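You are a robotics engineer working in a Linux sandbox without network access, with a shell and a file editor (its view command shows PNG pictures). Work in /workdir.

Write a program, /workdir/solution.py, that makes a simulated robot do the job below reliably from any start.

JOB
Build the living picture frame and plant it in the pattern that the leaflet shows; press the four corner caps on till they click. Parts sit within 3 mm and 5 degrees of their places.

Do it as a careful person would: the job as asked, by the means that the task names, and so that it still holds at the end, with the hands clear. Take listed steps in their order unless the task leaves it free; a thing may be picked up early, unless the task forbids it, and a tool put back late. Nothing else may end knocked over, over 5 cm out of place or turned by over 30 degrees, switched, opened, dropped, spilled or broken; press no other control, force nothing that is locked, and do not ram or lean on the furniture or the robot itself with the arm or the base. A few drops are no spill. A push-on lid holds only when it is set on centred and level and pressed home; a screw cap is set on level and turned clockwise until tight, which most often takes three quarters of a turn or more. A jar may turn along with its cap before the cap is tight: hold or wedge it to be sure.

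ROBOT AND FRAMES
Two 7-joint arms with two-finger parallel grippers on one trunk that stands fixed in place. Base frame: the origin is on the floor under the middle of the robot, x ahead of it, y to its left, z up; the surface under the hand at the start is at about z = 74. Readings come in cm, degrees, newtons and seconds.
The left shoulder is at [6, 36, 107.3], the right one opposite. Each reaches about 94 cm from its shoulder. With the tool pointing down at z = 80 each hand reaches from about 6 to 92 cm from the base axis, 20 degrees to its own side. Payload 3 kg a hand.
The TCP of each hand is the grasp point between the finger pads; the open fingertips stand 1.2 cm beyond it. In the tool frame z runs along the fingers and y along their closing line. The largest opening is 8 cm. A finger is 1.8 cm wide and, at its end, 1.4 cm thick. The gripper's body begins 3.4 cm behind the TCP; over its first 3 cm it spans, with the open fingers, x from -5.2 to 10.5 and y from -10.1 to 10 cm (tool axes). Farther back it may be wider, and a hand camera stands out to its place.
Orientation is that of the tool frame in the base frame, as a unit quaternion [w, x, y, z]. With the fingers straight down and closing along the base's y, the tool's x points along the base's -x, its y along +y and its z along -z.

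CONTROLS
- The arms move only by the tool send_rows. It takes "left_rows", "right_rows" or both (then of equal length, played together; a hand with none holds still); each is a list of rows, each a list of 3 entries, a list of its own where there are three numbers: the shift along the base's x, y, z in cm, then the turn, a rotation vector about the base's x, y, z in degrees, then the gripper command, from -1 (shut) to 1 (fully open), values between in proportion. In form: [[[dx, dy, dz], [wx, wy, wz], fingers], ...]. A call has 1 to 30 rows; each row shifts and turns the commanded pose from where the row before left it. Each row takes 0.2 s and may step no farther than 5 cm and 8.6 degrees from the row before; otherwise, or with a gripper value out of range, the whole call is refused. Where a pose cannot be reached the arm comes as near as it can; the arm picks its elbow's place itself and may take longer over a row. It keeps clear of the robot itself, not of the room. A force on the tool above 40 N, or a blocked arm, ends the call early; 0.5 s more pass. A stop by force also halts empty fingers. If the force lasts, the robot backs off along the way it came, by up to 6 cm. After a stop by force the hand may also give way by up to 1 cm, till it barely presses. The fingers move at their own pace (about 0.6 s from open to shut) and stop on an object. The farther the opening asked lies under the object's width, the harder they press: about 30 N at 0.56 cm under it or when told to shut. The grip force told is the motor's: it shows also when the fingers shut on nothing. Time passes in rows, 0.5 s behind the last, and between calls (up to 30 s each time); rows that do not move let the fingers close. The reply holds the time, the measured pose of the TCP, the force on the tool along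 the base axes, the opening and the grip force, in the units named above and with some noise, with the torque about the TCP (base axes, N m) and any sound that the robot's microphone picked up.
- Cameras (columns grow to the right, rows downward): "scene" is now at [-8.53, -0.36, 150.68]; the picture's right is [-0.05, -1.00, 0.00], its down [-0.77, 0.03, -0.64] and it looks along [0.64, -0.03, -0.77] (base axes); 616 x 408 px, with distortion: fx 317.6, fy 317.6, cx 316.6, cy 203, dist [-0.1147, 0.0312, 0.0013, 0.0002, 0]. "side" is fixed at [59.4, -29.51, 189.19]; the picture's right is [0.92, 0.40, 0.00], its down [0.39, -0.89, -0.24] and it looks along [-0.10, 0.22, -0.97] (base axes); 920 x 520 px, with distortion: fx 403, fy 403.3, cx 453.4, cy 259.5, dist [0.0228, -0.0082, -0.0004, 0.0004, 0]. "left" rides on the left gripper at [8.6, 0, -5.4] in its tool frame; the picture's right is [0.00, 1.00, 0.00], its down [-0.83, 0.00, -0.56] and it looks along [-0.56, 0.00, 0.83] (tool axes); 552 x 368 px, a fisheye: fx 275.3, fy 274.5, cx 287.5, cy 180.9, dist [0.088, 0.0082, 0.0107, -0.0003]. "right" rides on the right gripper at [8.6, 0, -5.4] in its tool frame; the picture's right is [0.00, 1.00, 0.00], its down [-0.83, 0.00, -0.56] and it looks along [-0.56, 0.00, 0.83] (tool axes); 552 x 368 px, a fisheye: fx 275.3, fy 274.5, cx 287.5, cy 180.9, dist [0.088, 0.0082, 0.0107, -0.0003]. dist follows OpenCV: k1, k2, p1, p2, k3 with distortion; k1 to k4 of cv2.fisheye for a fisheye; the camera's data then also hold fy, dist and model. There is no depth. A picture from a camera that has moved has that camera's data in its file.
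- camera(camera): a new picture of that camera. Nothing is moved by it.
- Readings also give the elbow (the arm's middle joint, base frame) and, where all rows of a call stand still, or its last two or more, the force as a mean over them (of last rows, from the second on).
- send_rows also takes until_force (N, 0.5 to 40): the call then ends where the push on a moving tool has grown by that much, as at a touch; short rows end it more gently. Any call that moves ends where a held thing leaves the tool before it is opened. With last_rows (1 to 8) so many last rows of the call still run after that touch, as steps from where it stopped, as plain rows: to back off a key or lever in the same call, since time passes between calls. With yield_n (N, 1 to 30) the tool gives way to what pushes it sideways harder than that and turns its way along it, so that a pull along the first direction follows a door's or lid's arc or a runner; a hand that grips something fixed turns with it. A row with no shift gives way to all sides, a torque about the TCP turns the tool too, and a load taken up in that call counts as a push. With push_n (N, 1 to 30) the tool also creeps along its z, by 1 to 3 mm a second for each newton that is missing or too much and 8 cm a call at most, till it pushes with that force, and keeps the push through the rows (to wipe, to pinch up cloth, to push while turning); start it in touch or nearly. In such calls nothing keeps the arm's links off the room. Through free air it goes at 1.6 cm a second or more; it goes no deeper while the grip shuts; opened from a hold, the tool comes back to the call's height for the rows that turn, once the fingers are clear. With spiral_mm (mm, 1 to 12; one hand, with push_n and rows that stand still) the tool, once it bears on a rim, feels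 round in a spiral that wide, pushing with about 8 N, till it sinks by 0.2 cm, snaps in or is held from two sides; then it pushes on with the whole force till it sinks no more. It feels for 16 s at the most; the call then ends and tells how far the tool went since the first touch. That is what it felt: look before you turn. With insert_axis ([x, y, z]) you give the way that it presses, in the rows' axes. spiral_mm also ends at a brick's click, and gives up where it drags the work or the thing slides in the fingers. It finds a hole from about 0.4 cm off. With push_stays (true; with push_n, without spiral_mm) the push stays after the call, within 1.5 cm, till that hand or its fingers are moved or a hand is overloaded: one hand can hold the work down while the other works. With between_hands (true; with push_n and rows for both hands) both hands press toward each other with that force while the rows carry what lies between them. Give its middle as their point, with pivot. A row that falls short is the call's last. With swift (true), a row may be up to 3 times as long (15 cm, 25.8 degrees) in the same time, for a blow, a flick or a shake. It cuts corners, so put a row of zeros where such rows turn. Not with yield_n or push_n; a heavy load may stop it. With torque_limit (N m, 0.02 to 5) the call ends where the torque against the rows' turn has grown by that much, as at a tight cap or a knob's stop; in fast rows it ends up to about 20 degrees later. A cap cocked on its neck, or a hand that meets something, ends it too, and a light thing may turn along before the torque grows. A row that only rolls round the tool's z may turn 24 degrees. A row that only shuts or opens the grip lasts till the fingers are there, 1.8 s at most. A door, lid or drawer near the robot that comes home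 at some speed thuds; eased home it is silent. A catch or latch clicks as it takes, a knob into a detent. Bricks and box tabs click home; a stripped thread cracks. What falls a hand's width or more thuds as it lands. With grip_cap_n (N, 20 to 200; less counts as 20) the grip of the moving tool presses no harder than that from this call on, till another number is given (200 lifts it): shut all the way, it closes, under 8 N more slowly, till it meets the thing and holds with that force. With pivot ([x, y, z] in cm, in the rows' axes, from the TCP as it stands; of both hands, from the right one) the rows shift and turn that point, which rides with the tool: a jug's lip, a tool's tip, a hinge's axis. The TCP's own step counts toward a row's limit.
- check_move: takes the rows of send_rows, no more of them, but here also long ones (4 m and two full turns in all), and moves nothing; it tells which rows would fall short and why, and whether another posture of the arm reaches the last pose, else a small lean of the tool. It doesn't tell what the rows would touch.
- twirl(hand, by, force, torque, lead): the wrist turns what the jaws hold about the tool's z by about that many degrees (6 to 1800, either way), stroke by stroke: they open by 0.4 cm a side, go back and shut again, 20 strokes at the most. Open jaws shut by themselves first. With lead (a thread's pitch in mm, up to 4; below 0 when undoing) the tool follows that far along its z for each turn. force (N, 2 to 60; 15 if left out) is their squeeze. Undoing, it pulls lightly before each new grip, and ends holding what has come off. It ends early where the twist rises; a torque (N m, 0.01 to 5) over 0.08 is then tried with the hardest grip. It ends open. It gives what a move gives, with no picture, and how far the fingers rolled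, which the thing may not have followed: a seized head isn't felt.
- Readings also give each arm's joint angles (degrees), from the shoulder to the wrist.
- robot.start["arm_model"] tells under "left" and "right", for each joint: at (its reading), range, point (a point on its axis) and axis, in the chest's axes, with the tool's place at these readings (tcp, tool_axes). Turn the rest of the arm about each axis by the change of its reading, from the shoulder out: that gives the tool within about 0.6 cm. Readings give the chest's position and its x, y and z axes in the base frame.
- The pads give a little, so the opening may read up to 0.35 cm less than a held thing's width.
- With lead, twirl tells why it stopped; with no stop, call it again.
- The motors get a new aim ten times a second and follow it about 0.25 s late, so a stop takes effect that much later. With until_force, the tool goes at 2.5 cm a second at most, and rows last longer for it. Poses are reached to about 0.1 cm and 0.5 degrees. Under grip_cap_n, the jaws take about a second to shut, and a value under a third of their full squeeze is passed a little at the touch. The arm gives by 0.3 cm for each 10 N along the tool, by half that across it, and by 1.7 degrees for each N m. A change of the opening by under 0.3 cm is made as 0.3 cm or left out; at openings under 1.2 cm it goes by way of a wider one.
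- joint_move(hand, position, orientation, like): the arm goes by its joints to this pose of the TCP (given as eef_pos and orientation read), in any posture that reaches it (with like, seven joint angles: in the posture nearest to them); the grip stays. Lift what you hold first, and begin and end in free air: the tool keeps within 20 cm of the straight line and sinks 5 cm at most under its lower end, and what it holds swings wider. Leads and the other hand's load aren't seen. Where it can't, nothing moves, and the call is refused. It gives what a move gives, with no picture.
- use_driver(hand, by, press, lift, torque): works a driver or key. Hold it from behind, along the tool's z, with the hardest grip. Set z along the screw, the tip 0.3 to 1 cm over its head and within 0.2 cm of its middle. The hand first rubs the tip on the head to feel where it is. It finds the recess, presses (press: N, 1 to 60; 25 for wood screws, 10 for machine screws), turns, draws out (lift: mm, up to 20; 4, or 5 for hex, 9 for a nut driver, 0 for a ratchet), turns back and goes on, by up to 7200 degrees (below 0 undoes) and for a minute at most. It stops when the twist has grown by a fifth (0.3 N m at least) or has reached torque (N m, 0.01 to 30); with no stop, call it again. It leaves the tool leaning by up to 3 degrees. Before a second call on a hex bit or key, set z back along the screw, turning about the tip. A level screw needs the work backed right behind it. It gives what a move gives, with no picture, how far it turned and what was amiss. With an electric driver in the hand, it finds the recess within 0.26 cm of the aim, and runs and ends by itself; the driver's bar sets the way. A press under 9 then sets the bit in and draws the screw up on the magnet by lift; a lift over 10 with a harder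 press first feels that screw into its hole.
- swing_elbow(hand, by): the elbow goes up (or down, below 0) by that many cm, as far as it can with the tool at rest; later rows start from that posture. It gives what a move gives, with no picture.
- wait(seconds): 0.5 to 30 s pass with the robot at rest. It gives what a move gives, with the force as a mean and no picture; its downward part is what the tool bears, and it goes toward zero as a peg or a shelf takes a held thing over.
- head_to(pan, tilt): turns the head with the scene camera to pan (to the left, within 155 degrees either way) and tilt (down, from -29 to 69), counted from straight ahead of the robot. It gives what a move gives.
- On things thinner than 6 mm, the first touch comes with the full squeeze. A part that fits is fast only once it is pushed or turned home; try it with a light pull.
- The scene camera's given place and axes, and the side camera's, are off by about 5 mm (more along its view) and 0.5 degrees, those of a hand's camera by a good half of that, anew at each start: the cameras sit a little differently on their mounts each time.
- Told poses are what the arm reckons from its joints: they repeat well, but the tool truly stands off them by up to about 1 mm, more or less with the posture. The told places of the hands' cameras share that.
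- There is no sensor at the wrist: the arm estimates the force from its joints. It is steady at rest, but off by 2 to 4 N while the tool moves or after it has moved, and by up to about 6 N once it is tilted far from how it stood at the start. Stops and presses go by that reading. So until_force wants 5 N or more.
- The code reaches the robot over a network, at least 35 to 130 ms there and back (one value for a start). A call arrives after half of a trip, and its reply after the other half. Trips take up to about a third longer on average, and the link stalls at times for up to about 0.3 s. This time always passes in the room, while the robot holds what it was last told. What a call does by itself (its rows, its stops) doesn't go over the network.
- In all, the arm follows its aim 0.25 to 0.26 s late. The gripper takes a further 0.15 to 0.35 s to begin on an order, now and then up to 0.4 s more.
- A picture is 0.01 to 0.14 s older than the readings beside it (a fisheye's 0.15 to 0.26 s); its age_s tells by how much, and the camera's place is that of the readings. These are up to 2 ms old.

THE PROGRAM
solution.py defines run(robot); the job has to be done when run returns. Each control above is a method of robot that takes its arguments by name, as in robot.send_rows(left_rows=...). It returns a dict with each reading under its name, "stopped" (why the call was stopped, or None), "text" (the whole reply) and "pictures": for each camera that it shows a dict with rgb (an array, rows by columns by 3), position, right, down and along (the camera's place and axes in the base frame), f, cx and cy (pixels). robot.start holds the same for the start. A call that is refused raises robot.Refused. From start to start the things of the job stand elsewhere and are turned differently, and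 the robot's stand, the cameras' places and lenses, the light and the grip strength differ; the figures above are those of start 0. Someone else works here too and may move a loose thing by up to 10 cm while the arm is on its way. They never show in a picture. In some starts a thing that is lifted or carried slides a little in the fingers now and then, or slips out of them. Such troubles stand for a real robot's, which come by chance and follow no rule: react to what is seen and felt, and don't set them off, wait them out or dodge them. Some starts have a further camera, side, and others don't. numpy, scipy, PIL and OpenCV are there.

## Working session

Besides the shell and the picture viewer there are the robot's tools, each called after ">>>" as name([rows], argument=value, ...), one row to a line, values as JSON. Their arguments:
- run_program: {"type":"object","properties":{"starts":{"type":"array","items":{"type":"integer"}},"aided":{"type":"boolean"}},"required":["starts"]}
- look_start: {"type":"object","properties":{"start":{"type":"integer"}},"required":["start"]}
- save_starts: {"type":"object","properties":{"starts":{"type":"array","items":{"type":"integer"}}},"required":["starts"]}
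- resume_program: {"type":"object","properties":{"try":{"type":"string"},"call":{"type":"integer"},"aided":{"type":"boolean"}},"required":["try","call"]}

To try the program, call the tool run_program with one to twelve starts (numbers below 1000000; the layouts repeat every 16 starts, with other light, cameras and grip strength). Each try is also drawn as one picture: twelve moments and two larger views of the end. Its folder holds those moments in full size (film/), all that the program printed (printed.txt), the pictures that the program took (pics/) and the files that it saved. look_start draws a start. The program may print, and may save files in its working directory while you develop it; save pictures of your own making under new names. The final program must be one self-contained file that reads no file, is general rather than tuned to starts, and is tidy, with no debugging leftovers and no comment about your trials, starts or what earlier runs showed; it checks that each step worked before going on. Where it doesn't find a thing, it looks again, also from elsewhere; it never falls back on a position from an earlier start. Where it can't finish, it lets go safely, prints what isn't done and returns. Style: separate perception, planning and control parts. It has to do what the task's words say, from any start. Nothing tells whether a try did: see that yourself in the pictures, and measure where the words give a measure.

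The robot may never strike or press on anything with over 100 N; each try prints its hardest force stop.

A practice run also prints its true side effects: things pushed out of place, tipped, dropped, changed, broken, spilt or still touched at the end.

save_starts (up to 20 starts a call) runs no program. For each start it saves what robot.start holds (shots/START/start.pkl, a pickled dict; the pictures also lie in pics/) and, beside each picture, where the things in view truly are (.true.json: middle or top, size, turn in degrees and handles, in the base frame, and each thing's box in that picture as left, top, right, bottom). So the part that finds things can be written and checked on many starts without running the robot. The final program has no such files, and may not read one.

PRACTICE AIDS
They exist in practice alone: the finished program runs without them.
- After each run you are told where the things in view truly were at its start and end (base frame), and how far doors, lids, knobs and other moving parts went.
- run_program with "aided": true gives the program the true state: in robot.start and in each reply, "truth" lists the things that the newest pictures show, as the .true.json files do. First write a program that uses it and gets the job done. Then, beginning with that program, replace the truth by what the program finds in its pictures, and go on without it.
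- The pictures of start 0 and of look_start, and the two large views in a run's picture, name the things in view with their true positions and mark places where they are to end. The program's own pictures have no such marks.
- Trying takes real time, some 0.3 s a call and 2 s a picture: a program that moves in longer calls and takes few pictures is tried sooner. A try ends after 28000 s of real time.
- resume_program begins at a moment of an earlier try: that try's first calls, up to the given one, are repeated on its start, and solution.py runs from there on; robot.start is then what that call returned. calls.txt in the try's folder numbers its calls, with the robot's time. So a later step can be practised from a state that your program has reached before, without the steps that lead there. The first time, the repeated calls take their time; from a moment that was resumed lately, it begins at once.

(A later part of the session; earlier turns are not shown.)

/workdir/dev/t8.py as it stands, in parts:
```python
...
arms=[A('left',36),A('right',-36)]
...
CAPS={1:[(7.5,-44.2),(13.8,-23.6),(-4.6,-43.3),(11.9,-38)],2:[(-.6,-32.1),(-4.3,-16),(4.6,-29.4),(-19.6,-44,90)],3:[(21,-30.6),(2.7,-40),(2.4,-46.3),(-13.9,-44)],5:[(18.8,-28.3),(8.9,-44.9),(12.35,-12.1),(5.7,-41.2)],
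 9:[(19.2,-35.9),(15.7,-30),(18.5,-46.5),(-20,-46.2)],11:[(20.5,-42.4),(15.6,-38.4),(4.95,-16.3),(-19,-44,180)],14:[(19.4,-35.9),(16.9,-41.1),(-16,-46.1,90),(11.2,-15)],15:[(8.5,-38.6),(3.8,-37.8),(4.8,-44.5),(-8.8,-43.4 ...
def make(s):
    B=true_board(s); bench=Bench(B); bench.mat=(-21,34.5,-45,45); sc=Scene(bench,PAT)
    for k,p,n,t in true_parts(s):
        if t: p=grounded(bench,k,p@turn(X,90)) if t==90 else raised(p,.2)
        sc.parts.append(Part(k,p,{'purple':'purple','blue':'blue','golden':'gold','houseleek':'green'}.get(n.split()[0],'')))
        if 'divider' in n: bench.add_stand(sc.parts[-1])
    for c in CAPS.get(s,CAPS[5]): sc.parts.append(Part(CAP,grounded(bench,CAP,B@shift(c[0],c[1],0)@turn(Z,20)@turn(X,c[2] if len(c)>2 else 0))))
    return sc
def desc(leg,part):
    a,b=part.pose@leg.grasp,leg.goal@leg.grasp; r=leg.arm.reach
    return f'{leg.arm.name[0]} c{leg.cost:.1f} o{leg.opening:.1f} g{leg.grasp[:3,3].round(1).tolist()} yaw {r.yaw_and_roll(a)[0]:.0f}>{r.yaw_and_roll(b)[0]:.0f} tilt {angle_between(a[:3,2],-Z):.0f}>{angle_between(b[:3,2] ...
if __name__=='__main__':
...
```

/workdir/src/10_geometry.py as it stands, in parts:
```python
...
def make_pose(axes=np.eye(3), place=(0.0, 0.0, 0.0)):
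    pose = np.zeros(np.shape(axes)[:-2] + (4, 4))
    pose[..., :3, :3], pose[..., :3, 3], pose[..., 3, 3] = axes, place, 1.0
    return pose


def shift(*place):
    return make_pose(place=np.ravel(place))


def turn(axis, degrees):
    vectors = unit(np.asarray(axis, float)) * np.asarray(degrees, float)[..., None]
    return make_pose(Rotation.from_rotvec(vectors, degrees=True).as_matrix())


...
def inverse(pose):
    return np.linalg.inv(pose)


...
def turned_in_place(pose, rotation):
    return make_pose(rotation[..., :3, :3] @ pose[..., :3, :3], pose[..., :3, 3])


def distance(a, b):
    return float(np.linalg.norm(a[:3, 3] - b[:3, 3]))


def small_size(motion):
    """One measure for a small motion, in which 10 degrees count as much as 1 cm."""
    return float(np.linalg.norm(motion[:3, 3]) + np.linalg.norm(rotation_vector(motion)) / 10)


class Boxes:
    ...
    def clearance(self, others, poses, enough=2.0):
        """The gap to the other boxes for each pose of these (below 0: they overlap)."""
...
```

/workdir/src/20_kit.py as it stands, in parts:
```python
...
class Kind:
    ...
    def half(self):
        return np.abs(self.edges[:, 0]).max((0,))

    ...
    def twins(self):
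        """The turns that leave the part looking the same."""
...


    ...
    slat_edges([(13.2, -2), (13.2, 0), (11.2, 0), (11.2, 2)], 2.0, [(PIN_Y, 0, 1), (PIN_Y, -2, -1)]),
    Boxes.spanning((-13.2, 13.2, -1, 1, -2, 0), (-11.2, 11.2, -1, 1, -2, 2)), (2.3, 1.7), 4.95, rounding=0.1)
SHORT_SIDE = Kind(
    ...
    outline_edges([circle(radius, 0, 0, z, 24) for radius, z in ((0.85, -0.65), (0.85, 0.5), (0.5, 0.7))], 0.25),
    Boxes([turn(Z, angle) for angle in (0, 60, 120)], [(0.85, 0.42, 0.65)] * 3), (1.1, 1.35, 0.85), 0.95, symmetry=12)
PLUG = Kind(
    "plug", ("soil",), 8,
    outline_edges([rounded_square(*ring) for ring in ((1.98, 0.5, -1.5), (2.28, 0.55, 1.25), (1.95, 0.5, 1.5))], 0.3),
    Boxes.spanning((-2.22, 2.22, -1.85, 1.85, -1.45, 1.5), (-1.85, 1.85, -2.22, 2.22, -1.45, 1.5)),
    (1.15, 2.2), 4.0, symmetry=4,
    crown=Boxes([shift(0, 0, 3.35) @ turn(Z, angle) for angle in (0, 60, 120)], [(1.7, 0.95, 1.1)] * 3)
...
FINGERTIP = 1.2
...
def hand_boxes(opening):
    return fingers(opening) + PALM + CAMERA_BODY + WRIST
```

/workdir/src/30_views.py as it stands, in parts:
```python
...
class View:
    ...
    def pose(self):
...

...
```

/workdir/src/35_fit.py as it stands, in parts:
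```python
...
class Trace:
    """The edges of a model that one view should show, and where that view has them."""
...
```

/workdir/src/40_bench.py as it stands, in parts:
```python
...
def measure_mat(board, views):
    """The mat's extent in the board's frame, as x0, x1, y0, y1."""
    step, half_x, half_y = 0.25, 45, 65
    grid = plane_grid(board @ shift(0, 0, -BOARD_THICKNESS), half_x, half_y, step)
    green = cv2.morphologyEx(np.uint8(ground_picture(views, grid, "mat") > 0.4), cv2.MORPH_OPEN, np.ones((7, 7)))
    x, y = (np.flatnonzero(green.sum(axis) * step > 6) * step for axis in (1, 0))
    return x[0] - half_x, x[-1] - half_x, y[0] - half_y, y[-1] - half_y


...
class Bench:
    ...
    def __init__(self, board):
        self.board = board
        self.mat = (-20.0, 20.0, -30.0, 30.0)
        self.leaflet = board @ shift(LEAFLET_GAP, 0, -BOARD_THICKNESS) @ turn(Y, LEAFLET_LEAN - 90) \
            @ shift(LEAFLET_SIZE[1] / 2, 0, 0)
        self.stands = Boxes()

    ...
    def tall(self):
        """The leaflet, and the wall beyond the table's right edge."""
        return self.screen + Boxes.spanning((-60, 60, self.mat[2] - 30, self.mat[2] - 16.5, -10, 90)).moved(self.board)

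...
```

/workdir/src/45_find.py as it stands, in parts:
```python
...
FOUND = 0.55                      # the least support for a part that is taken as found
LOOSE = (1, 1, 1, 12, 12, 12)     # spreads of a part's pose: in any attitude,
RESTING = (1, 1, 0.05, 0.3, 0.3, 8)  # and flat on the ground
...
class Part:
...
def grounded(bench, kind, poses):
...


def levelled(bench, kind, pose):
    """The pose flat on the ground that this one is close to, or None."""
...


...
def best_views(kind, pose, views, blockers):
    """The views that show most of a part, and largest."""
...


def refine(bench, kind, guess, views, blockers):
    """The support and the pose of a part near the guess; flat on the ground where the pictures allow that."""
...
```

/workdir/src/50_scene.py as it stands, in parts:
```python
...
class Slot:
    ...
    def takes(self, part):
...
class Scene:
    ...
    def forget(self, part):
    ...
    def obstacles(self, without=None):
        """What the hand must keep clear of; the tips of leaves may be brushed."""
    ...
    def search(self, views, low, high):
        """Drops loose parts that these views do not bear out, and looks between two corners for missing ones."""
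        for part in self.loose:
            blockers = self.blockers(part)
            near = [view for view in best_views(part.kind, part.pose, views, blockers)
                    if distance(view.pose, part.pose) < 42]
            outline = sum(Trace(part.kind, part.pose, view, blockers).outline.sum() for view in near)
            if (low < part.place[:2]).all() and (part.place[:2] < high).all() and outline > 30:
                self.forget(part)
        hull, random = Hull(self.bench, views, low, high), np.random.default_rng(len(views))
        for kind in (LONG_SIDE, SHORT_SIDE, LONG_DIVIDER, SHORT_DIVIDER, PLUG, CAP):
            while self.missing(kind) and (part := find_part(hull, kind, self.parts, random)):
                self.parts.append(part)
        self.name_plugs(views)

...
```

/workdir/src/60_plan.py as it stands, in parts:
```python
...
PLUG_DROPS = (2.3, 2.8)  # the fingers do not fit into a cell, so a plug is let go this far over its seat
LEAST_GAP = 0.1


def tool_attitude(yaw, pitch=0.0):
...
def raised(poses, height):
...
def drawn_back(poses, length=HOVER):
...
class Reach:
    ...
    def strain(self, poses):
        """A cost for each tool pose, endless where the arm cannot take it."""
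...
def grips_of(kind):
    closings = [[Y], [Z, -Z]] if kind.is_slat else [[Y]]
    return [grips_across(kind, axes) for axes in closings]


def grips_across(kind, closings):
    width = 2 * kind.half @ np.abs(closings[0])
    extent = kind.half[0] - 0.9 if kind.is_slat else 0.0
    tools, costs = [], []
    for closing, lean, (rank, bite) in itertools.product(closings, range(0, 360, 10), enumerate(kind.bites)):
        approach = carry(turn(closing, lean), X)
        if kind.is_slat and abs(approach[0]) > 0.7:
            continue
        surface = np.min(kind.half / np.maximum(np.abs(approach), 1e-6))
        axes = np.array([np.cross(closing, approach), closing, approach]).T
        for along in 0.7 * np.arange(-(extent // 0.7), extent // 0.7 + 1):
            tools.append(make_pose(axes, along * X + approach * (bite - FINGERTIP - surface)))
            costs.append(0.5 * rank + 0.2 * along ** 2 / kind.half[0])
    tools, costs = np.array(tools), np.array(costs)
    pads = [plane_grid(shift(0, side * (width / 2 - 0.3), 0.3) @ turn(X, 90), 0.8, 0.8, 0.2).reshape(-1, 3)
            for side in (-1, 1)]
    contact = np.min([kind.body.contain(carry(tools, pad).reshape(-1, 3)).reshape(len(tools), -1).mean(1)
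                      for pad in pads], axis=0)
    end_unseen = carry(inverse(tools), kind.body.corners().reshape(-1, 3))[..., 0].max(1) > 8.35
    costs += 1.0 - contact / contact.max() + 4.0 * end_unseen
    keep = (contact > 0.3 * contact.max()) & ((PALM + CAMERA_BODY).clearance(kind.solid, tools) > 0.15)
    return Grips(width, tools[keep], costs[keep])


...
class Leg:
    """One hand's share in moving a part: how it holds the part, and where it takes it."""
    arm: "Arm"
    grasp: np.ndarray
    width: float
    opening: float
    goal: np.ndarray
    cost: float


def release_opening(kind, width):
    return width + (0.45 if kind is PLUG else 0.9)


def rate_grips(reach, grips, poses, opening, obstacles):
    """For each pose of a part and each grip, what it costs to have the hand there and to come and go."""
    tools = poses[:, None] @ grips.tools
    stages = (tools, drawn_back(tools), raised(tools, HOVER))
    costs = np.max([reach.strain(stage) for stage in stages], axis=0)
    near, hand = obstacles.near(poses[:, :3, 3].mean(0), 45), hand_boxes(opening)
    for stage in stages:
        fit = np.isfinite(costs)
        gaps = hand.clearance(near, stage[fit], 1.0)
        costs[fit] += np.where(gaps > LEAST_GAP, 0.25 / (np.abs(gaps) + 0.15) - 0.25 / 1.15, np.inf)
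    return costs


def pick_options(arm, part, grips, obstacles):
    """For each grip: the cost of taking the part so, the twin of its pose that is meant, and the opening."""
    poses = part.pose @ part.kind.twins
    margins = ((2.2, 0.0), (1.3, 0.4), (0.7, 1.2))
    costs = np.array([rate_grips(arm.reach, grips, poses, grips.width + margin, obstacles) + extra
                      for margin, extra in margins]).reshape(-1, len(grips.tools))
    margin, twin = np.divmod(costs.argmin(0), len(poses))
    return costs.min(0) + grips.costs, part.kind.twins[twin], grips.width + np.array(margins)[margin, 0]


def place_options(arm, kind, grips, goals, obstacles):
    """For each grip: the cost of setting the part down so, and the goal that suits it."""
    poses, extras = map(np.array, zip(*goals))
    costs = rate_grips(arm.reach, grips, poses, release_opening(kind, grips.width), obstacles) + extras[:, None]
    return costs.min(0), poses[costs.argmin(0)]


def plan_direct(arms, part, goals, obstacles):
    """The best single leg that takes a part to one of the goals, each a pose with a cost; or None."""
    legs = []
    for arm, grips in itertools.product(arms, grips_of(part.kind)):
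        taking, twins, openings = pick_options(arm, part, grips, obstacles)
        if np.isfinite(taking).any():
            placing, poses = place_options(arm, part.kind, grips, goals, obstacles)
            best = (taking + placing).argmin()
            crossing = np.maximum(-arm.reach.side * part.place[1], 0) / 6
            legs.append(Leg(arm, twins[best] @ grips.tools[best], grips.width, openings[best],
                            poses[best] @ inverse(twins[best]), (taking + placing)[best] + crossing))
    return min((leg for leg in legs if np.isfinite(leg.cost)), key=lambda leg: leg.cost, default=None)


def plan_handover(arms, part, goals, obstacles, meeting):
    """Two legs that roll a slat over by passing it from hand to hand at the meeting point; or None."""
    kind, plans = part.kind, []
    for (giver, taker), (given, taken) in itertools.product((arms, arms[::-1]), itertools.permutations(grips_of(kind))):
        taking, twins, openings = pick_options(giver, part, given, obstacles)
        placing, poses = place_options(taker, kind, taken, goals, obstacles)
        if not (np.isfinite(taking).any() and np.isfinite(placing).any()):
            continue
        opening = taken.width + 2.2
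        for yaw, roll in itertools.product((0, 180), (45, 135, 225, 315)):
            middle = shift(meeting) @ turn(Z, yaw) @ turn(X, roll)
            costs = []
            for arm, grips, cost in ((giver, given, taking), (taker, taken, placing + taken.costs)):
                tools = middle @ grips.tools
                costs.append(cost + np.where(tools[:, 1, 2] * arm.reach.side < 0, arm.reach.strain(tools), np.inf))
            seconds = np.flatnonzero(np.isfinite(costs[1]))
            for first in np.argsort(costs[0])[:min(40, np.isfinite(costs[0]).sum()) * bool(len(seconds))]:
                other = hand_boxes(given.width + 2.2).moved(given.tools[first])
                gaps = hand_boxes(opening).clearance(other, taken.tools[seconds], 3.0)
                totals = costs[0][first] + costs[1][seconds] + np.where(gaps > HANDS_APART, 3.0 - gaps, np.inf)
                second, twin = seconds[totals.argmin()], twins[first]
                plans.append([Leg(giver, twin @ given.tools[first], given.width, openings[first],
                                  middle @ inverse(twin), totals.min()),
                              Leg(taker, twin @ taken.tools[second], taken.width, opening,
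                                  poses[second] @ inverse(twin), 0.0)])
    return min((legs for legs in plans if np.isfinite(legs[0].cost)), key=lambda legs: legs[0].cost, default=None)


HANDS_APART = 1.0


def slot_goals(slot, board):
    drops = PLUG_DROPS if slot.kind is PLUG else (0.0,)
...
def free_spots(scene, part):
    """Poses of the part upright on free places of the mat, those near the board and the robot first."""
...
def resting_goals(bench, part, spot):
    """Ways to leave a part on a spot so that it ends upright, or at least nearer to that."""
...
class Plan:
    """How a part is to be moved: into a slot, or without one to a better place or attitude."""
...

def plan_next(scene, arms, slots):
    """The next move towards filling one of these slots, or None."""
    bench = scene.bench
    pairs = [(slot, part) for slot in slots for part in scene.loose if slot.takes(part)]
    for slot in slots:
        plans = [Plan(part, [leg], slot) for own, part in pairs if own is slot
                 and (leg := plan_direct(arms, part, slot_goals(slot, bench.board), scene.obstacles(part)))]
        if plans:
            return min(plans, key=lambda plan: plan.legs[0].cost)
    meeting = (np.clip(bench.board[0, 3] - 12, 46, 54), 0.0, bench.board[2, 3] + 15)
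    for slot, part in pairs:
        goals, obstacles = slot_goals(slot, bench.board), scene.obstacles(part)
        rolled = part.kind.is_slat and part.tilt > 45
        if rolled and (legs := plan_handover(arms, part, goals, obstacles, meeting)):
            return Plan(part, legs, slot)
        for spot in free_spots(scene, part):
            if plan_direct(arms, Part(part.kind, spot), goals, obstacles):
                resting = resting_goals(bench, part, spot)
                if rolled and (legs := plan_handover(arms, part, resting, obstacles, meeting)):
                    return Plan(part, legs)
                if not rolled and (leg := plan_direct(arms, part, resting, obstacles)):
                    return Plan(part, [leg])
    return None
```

```bash
cd /workdir && python3 dev/t8.py q 2>&1 | tail -n +7 | cut -c1-230
```

```text
0 moves 20 7.2s
1 moves 20 8.8s
2 stage cap[ 54.  -11.5] r c9.1 o3.9 g[0.0, 0.9, 0.2] yaw 110>-90 tilt 10>50 0.7s
2 moves 21 9.2s
3 STUCK short side at x 0.0, y -12.2 of the board
3 STUCK cap at x -6.4, y -12.2 of the board
3 moves 20 14.7s
4 moves 20 8.2s
5 moves 20 7.9s
6 STUCK short side at x 0.0, y -12.2 of the board
6 cap at x 6.4, y 12.2 of the board r c7.0 o3.9 g[-0.6, 0.0, 1.0] yaw 20>60 tilt 30>30 0.3s
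6 STUCK cap at x -6.4, y -12.2 of the board
6 moves 20 11.7s
7 moves 20 6.2s
8 moves 20 7.2s
9 cap at x 6.4, y 12.2 of the board r c10.4 o3.9 g[-0.5, 0.3, 1.0] yaw 170>210 tilt 30>30 0.2s
9 cap at x -6.4, y 12.2 of the board r c8.5 o3.9 g[-0.5, 0.3, 1.0] yaw 170>150 tilt 30>30 0.1s
9 STUCK cap at x -6.4, y -12.2 of the board
9 moves 20 6.9s
10 moves 20 6.9s
11 stage cap[ 49.  -16.5] r c8.1 o3.9 g[-0.6, 0.0, -1.0] yaw 20>-90 tilt 30>30 0.7s
11 STUCK cap at x -6.4, y -12.2 of the board
11 moves 21 14.5s
12 moves 20 6.2s
13 moves 20 8.3s
14 short side at x 0.0, y -12.2 of the board r c13.1 o4.7 g[5.0, 0.5, 0.0] yaw 9>-4 tilt 10>46 l c0.0 o4.2 g[-0.9, 0.0, 0.9] yaw -1>-180 tilt 90>10 0.4s
14 STUCK cap at x -6.4, y -12.2 of the board
14 moves 20 8.2s
15 STUCK short side at x 0.0, y -12.2 of the board
15 moves 20 7.2s
```

```bash
cd /workdir && cat > dev/t9.py <<'E'
from t8 import *
for s in (3,6,9,11,14,15):
    sc=make(s); B=sc.bench.board
    for p in sc.parts:
        if p.kind in (SHORT_SIDE,CAP):
            ob=sc.bench.solids
            best=min(pick_options(arms[1],p,g,ob)[0].min() for g in grips_of(p.kind))
            best2=min(pick_options(arms[1],p,g,sc.obstacles(p))[0].min() for g in grips_of(p.kind))
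            if best2>3: print(s,p.kind.name,p.place,p.place-B[:3,3],'tilt %.0f yaw %.0f'%(p.tilt,np.degrees(np.arctan2(p.pose[1,0],p.pose[0,0]))),'bench only %.1f all %.1f'%(best,best2))
E
python3 dev/t9.py
```

```text
3 short side [ 76.5 -47.4  75. ] [ 19.5 -47.9  -1.1] tilt 90 yaw -178 bench only inf all inf
3 cap [ 59.4  -45.8   74.65] [  2.4  -46.3   -1.45] tilt 0 yaw 20 bench only inf all inf
6 short side [ 85.8 -25.4  76.9] [ 18.8 -30.9   0.8] tilt 0 yaw 103 bench only inf all inf
6 cap [ 85.8  -22.8   75.55] [ 18.8  -28.3   -0.55] tilt 0 yaw 20 bench only 2.7 all inf
9 cap [ 91.2  -35.4   75.55] [ 19.2  -35.9   -0.55] tilt 0 yaw 20 bench only 6.2 all inf
9 cap [ 87.7  -29.5   75.55] [ 15.7  -30.    -0.55] tilt 0 yaw 20 bench only 3.2 all 3.8
9 cap [ 90.5  -46.    74.65] [ 18.5  -46.5   -1.45] tilt 0 yaw 20 bench only inf all inf
11 cap [ 61.95 -15.8   75.55] [  4.95 -16.3   -0.55] tilt 0 yaw 20 bench only 1.1 all inf
14 short side [ 65.4 -47.8  75. ] [ -1.6 -48.3  -1.1] tilt 90 yaw -171 bench only 3.2 all 3.2
14 cap [ 51.   -45.6   74.85] [-16.   -46.1   -1.25] tilt 90 yaw 20 bench only inf all inf
15 short side [ 88.3 -54.1  76.9] [ 16.3 -44.6   0.8] tilt 0 yaw -94 bench only inf all inf
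```

```bash
cd /workdir && python3 - <<'E'
s=open('src/20_kit.py').read()
s=s.replace("(2.3, 1.7), ","(2.3, 1.7, 0.95), ")
s=s.replace("symmetry=12","symmetry=24")
open('src/20_kit.py','w').write(s)

s=open('src/40_bench.py').read()
s=s.replace("self.mat = (-20.0, 20.0, -30.0, 30.0)","self.mat = (-25.0, 35.0, -45.0, 45.0)")
s=s.replace("(-60, 60, self.mat[2] - 30, self.mat[2] - 16.5, -10, 90)","(-60, 60, -75, -61.5, -10, 90)")
s=s.replace('"mat") > 0.4)','"mat", "green") > 0.4)')
s=s.replace("return x[0] - half_x, x[-1] - half_x, y[0] - half_y, y[-1] - half_y","return np.r_[x[[0, -1]] - half_x, y[[0, -1]] - half_y] + np.tile((-step / 2, step / 2), 2)")
open('src/40_bench.py','w').write(s)

s=open('src/50_scene.py').read()
a=s.index('        for part in self.loose:\n            blockers'); b=s.index('        hull, random')
s=s[:a]+'''        for part in self.loose:
            blockers = self.blockers(part)
            near = [view for view in best_views(part.kind, part.pose, views, blockers)
                    if distance(view.pose, part.pose) < 45]
            if len(near) > 1 and sum(Trace(part.kind, part.pose, view, blockers).outline.sum() for view in near) > 30:
                score, pose = refine(self.bench, part.kind, part.pose, near, blockers)
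                if score < CONFIRMED:
                    self.forget(part)
                elif small_size(inverse(part.pose) @ pose) > 0.3:
                    part.pose = pose
'''+s[b:]
open('src/50_scene.py','w').write(s)
s=open('src/45_find.py').read()
s=s.replace("LOOSE = (1, 1,","CONFIRMED = 0.7                   # and for one that needs no second search\nLOOSE = (1, 1,")
open('src/45_find.py','w').write(s)

s=open('src/60_plan.py').read()
s=s.replace('''    closings = [[Y], [Z, -Z]] if kind.is_slat else [[Y]]
''','''    closings = [[Y]] if kind is PLUG else [[Y], [Z, -Z]]
''')
s=s.replace('''    extent = kind.half[0] - 0.9 if kind.is_slat else 0.0
''','''    count = int((kind.half[0] - 0.9) / 0.7)
    offsets = 0.7 * np.arange(-count, count + 1) if kind.is_slat else np.array([0, -0.35, 0.35]) * kind.half[0]
''')
s=s.replace('''        for along in 0.7 * np.arange(-(extent // 0.7), extent // 0.7 + 1):
            tools.append(make_pose(axes, along * X + approach * (bite - FINGERTIP - surface)))
            costs.append(0.5 * rank + 0.2 * along ** 2 / kind.half[0])
''','''        sideways, reluctance = (X, 0.2) if kind.is_slat else (axes[:, 0], 4.0)
        for offset in offsets:
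            tools.append(make_pose(axes, offset * sideways + approach * (bite - FINGERTIP - surface)))
            costs.append(0.5 * rank + reluctance * offset ** 2 / kind.half[0])
''')
s=s.replace('''        if kind.is_slat and abs(approach[0]) > 0.7:''','''        if abs(approach[0]) > (0.7 if kind.is_slat else 0.0 if closing[2] else 1.0) + 1e-6:''')
a=s.index('def pick_options'); b=s.index('def place_options')
s=s[:a]+'''def pick_options(arm, part, grips, obstacles):
    """For each grip: the cost of taking the part so, the twin of its pose that is meant, and the opening.

    A slat at the end of the arm's reach is taken askew; the closing fingers then tip it a little.
    """
    kind = part.kind
    ways = [(0, 2.2, 0.0), (0, 1.3, 0.4), (0, 0.7, 1.2)]
    if kind.is_slat and np.linalg.norm((part.place - arm.reach.shoulder)[:2]) > 76:
        ways += [(skew, 3.0, abs(skew) / 6) for skew in (-20, -14, -8, 8, 14, 20)]
    skews, margins, _ = np.array(ways).T
    costs = np.concatenate([rate_grips(arm.reach, grips, part.pose @ turn(X, skew) @ kind.twins,
                                       grips.width + margin, obstacles) + extra for skew, margin, extra in ways])
    way, twin = np.divmod(costs.argmin(0), kind.symmetry)
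    return costs.min(0) + grips.costs, kind.twins[twin], grips.width + margins[way], skews[way]


'''+s[b:]
s=s.replace("taking, twins, openings = pick_options","taking, twins, openings, skews = pick_options")
s=s.replace('''    goal: np.ndarray
    cost: float
''','''    goal: np.ndarray
    cost: float
    skew: float = 0.0

    def tool_at(self, part):
        return part.pose @ turn(X, self.skew) @ self.grasp
''')
s=s.replace("(taking + placing)[best] + crossing))","(taking + placing)[best] + crossing, skews[best]))")
s=s.replace("middle @ inverse(twin), totals.min()),","middle @ inverse(twin), totals.min(), skews[first]),")
s=s.replace('''    costs = np.max([reach.strain(stage) for stage in stages], axis=0)
''','''    costs, downward = np.full(tools.shape[:2], np.inf), tools[..., 2, 2] < -0.5
    costs[downward] = np.max([reach.strain(stage[downward]) for stage in stages], axis=0)
''')
a=s.index('def plan_next')
s=s[:a]+'''def shifting_goals(bench, part, spot):
    """Ways to leave a part on a spot lying as it does now."""
    flat = levelled(bench, part.kind, grounded(bench, part.kind, part.pose))
    attitude = make_pose((part.pose if flat is None else flat)[:3, :3], spot[:3, 3])
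    poses = grounded(bench, part.kind, turned_in_place(attitude, turn(Z, np.arange(0, 360, 30))))
    return [(pose, 0.0) for pose in poses if abs(pose[:3, 0] @ spot[:3, 0]) > 0.95 or not part.kind.is_slat]


def plan_next(scene, arms, slots):
    """The next move towards filling one of these slots, or None."""
    bench = scene.bench
    pairs = [(slot, part) for slot in slots for part in scene.loose if slot.takes(part)]
    for slot in slots:
        plans = [Plan(part, [leg], slot) for own, part in pairs if own is slot and part.tilt < 45
                 and (leg := plan_direct(arms, part, slot_goals(slot, bench.board), scene.obstacles(part)))]
        if plans:
            return min(plans, key=lambda plan: plan.legs[0].cost)
    meeting = (np.clip(bench.board[0, 3] - 12, 46, 54), 0.0, bench.board[2, 3] + 15)
    for slot, part in pairs:
        goals, obstacles = slot_goals(slot, bench.board), scene.obstacles(part)
        rolled = part.kind.is_slat and part.tilt > 45
        if rolled and (legs := plan_handover(arms, part, goals, obstacles, meeting)):
            return Plan(part, legs, slot)
        spots = free_spots(scene, part)
        for spot in (spot for spot in spots if plan_direct(arms, Part(part.kind, spot), goals, obstacles)):
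            resting = resting_goals(bench, part, spot)
            if rolled and (legs := plan_handover(arms, part, resting, obstacles, meeting)):
                return Plan(part, legs)
            if not rolled and (leg := plan_direct(arms, part, resting, obstacles)):
                return Plan(part, [leg])
        for spot in spots:
            if distance(spot, part.pose) > 3 and (
                    leg := plan_direct(arms, part, shifting_goals(bench, part, spot), obstacles)):
                return Plan(part, [leg])
    return None


def plan_press(arms, point, obstacles):
    """An arm and a tool pose that set the shut fingertips on this point, or None."""
    poses = np.array([drawn_back(shift(point) @ tool_attitude(yaw, pitch), FINGERTIP + 0.016 * abs(pitch))
                      for yaw in range(-90, 91, 30) for pitch in (0, -10, -20, -30)])
    gaps = hand_boxes(0.0).clearance(obstacles, raised(poses, 0.6), 1.0)
    costs = np.array([arm.reach.strain(poses) + np.where(gaps > 0.3, 1.0 - gaps, np.inf) for arm in arms])
    arm, pose = np.unravel_index(costs.argmin(), costs.shape)
    return (arms[arm], poses[pose]) if np.isfinite(costs.min()) else None
'''
s=s.replace("\n\nHANDS_APART = 1.0\n","").replace("LEAST_GAP = 0.1\n","LEAST_GAP = 0.1\nHANDS_APART = 1.0\n")
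open('src/60_plan.py','w').write(s)
s=open('dev/t8.py').read()
s=s.replace("a,b=part.pose@leg.grasp","a,b=leg.tool_at(part)").replace("@turn(Z,20)@","@turn(Z,20*(len(c)>2))@").replace("CAPS.get(s,CAPS[5])","CAPS.get(s,[(-20,-28),(-19.5,-34),(-19.5,-39),(-19.5,-43)])").replace("o{leg.opening:.1f}","o{leg.opening:.1f} k{leg.skew:.0f}")
open('dev/t8.py','w').write(s)
E
python3 dev/t8.py q 2 3 6 9 11 14 15 2>&1 | cut -c1-230
```

```text
Still running in the background as job /tmp/bash_jobs.1000/102c96a4b0cc (pid 2302).
```

```bash
kill -- -$(cat /tmp/bash_jobs.1000/102c96a4b0cc/pid) 2>/dev/null; cd /workdir; ls -la . src dev; wc -l src/*.py
```

```text
.:
total 44
drwxr-xr-x  9 agent agent 4096 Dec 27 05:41 .
drwxr-xr-x 22 root  root  4096 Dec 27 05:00 ..
drwx------  3 agent agent 4096 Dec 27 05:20 .config
drwxr-xr-x  2 agent agent 4096 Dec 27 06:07 dev
drwxr-xr-x  2 agent agent 4096 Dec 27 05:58 pics
drwxr-xr-x 17 agent agent 4096 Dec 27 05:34 runs
drwxr-xr-x 18 agent agent 4096 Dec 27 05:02 shots
-rw-r--r--  1 agent agent 3702 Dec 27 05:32 solution.py
drwxr-xr-x  2 agent agent 4096 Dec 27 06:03 src
drwxr-xr-x  3 agent agent 4096 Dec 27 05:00 start0

dev:
total 4164
drwxr-xr-x 2 agent agent    4096 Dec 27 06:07 .
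drwxr-xr-x 9 agent agent    4096 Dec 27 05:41 ..
-rw-r--r-- 1 agent agent    1345 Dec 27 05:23 ba2.pkl
-rw-r--r-- 1 agent agent    3373 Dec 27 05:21 ba_cam.pkl
-rw-r--r-- 1 agent agent    3373 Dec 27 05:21 ba_tool.pkl
-rw-r--r-- 1 agent agent     312 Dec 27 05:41 build.py
-rw-r--r-- 1 agent agent    6820 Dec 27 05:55 cal.pkl
-rw-r--r-- 1 agent agent     857 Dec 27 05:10 chk1.py
-rw-r--r-- 1 agent agent     817 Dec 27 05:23 chk2.py
-rw-r--r-- 1 agent agent    1242 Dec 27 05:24 chk3.py
-rw-r--r-- 1 agent agent    1437 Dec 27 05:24 chk4.py
-rw-r--r-- 1 agent agent    1028 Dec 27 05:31 chk5.py
-rw-r--r-- 1 agent agent     790 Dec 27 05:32 chk6.py
-rw-r--r-- 1 agent agent 4126532 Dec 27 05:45 colours.pkl
-rw-r--r-- 1 agent agent    2623 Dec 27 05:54 env.py
-rw-r--r-- 1 agent agent     999 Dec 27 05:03 ex1.py
-rw-r--r-- 1 agent agent    1800 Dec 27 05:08 ex2.py
-rw-r--r-- 1 agent agent    1125 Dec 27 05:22 ex3.py
-rw-r--r-- 1 agent agent    2381 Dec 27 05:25 ex4.py
-rw-r--r-- 1 agent agent    1188 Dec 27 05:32 ex5.py
-rw-r--r-- 1 agent agent    2514 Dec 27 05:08 exlib.py
-rw-r--r-- 1 agent agent    5523 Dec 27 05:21 meas.py
-rw-r--r-- 1 agent agent     873 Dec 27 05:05 mont.py
-rw-r--r-- 1 agent agent    1014 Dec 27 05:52 t1.py
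-rw-r--r-- 1 agent agent    2205 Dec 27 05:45 t2.py
-rw-r--r-- 1 agent agent    1194 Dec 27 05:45 t3.py
-rw-r--r-- 1 agent agent     717 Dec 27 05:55 t4.py
-rw-r--r-- 1 agent agent     392 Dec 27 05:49 t5.py
-rw-r--r-- 1 agent agent    1189 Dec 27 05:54 t6.py
-rw-r--r-- 1 agent agent    1019 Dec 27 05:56 t7.py
-rw-r--r-- 1 agent agent    2505 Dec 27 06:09 t8.py
-rw-r--r-- 1 agent agent     543 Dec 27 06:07 t9.py

src:
total 92
drwxr-xr-x 2 agent agent  4096 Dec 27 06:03 .
drwxr-xr-x 9 agent agent  4096 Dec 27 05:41 ..
-rw-r--r-- 1 agent agent  6643 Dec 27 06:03 10_geometry.py
-rw-r--r-- 1 agent agent  8427 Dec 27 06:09 20_kit.py
-rw-r--r-- 1 agent agent  6532 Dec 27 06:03 30_views.py
-rw-r--r-- 1 agent agent  7855 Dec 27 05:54 35_fit.py
-rw-r--r-- 1 agent agent  7549 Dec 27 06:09 40_bench.py
-rw-r--r-- 1 agent agent  8757 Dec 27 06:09 45_find.py
-rw-r--r-- 1 agent agent  8019 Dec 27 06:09 50_scene.py
-rw-r--r-- 1 agent agent 16902 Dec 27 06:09 60_plan.py
  171 src/10_geometry.py
  179 src/20_kit.py
  145 src/30_views.py
  131 src/35_fit.py
  144 src/40_bench.py
  176 src/45_find.py
  151 src/50_scene.py
  318 src/60_plan.py
 1415 total
```

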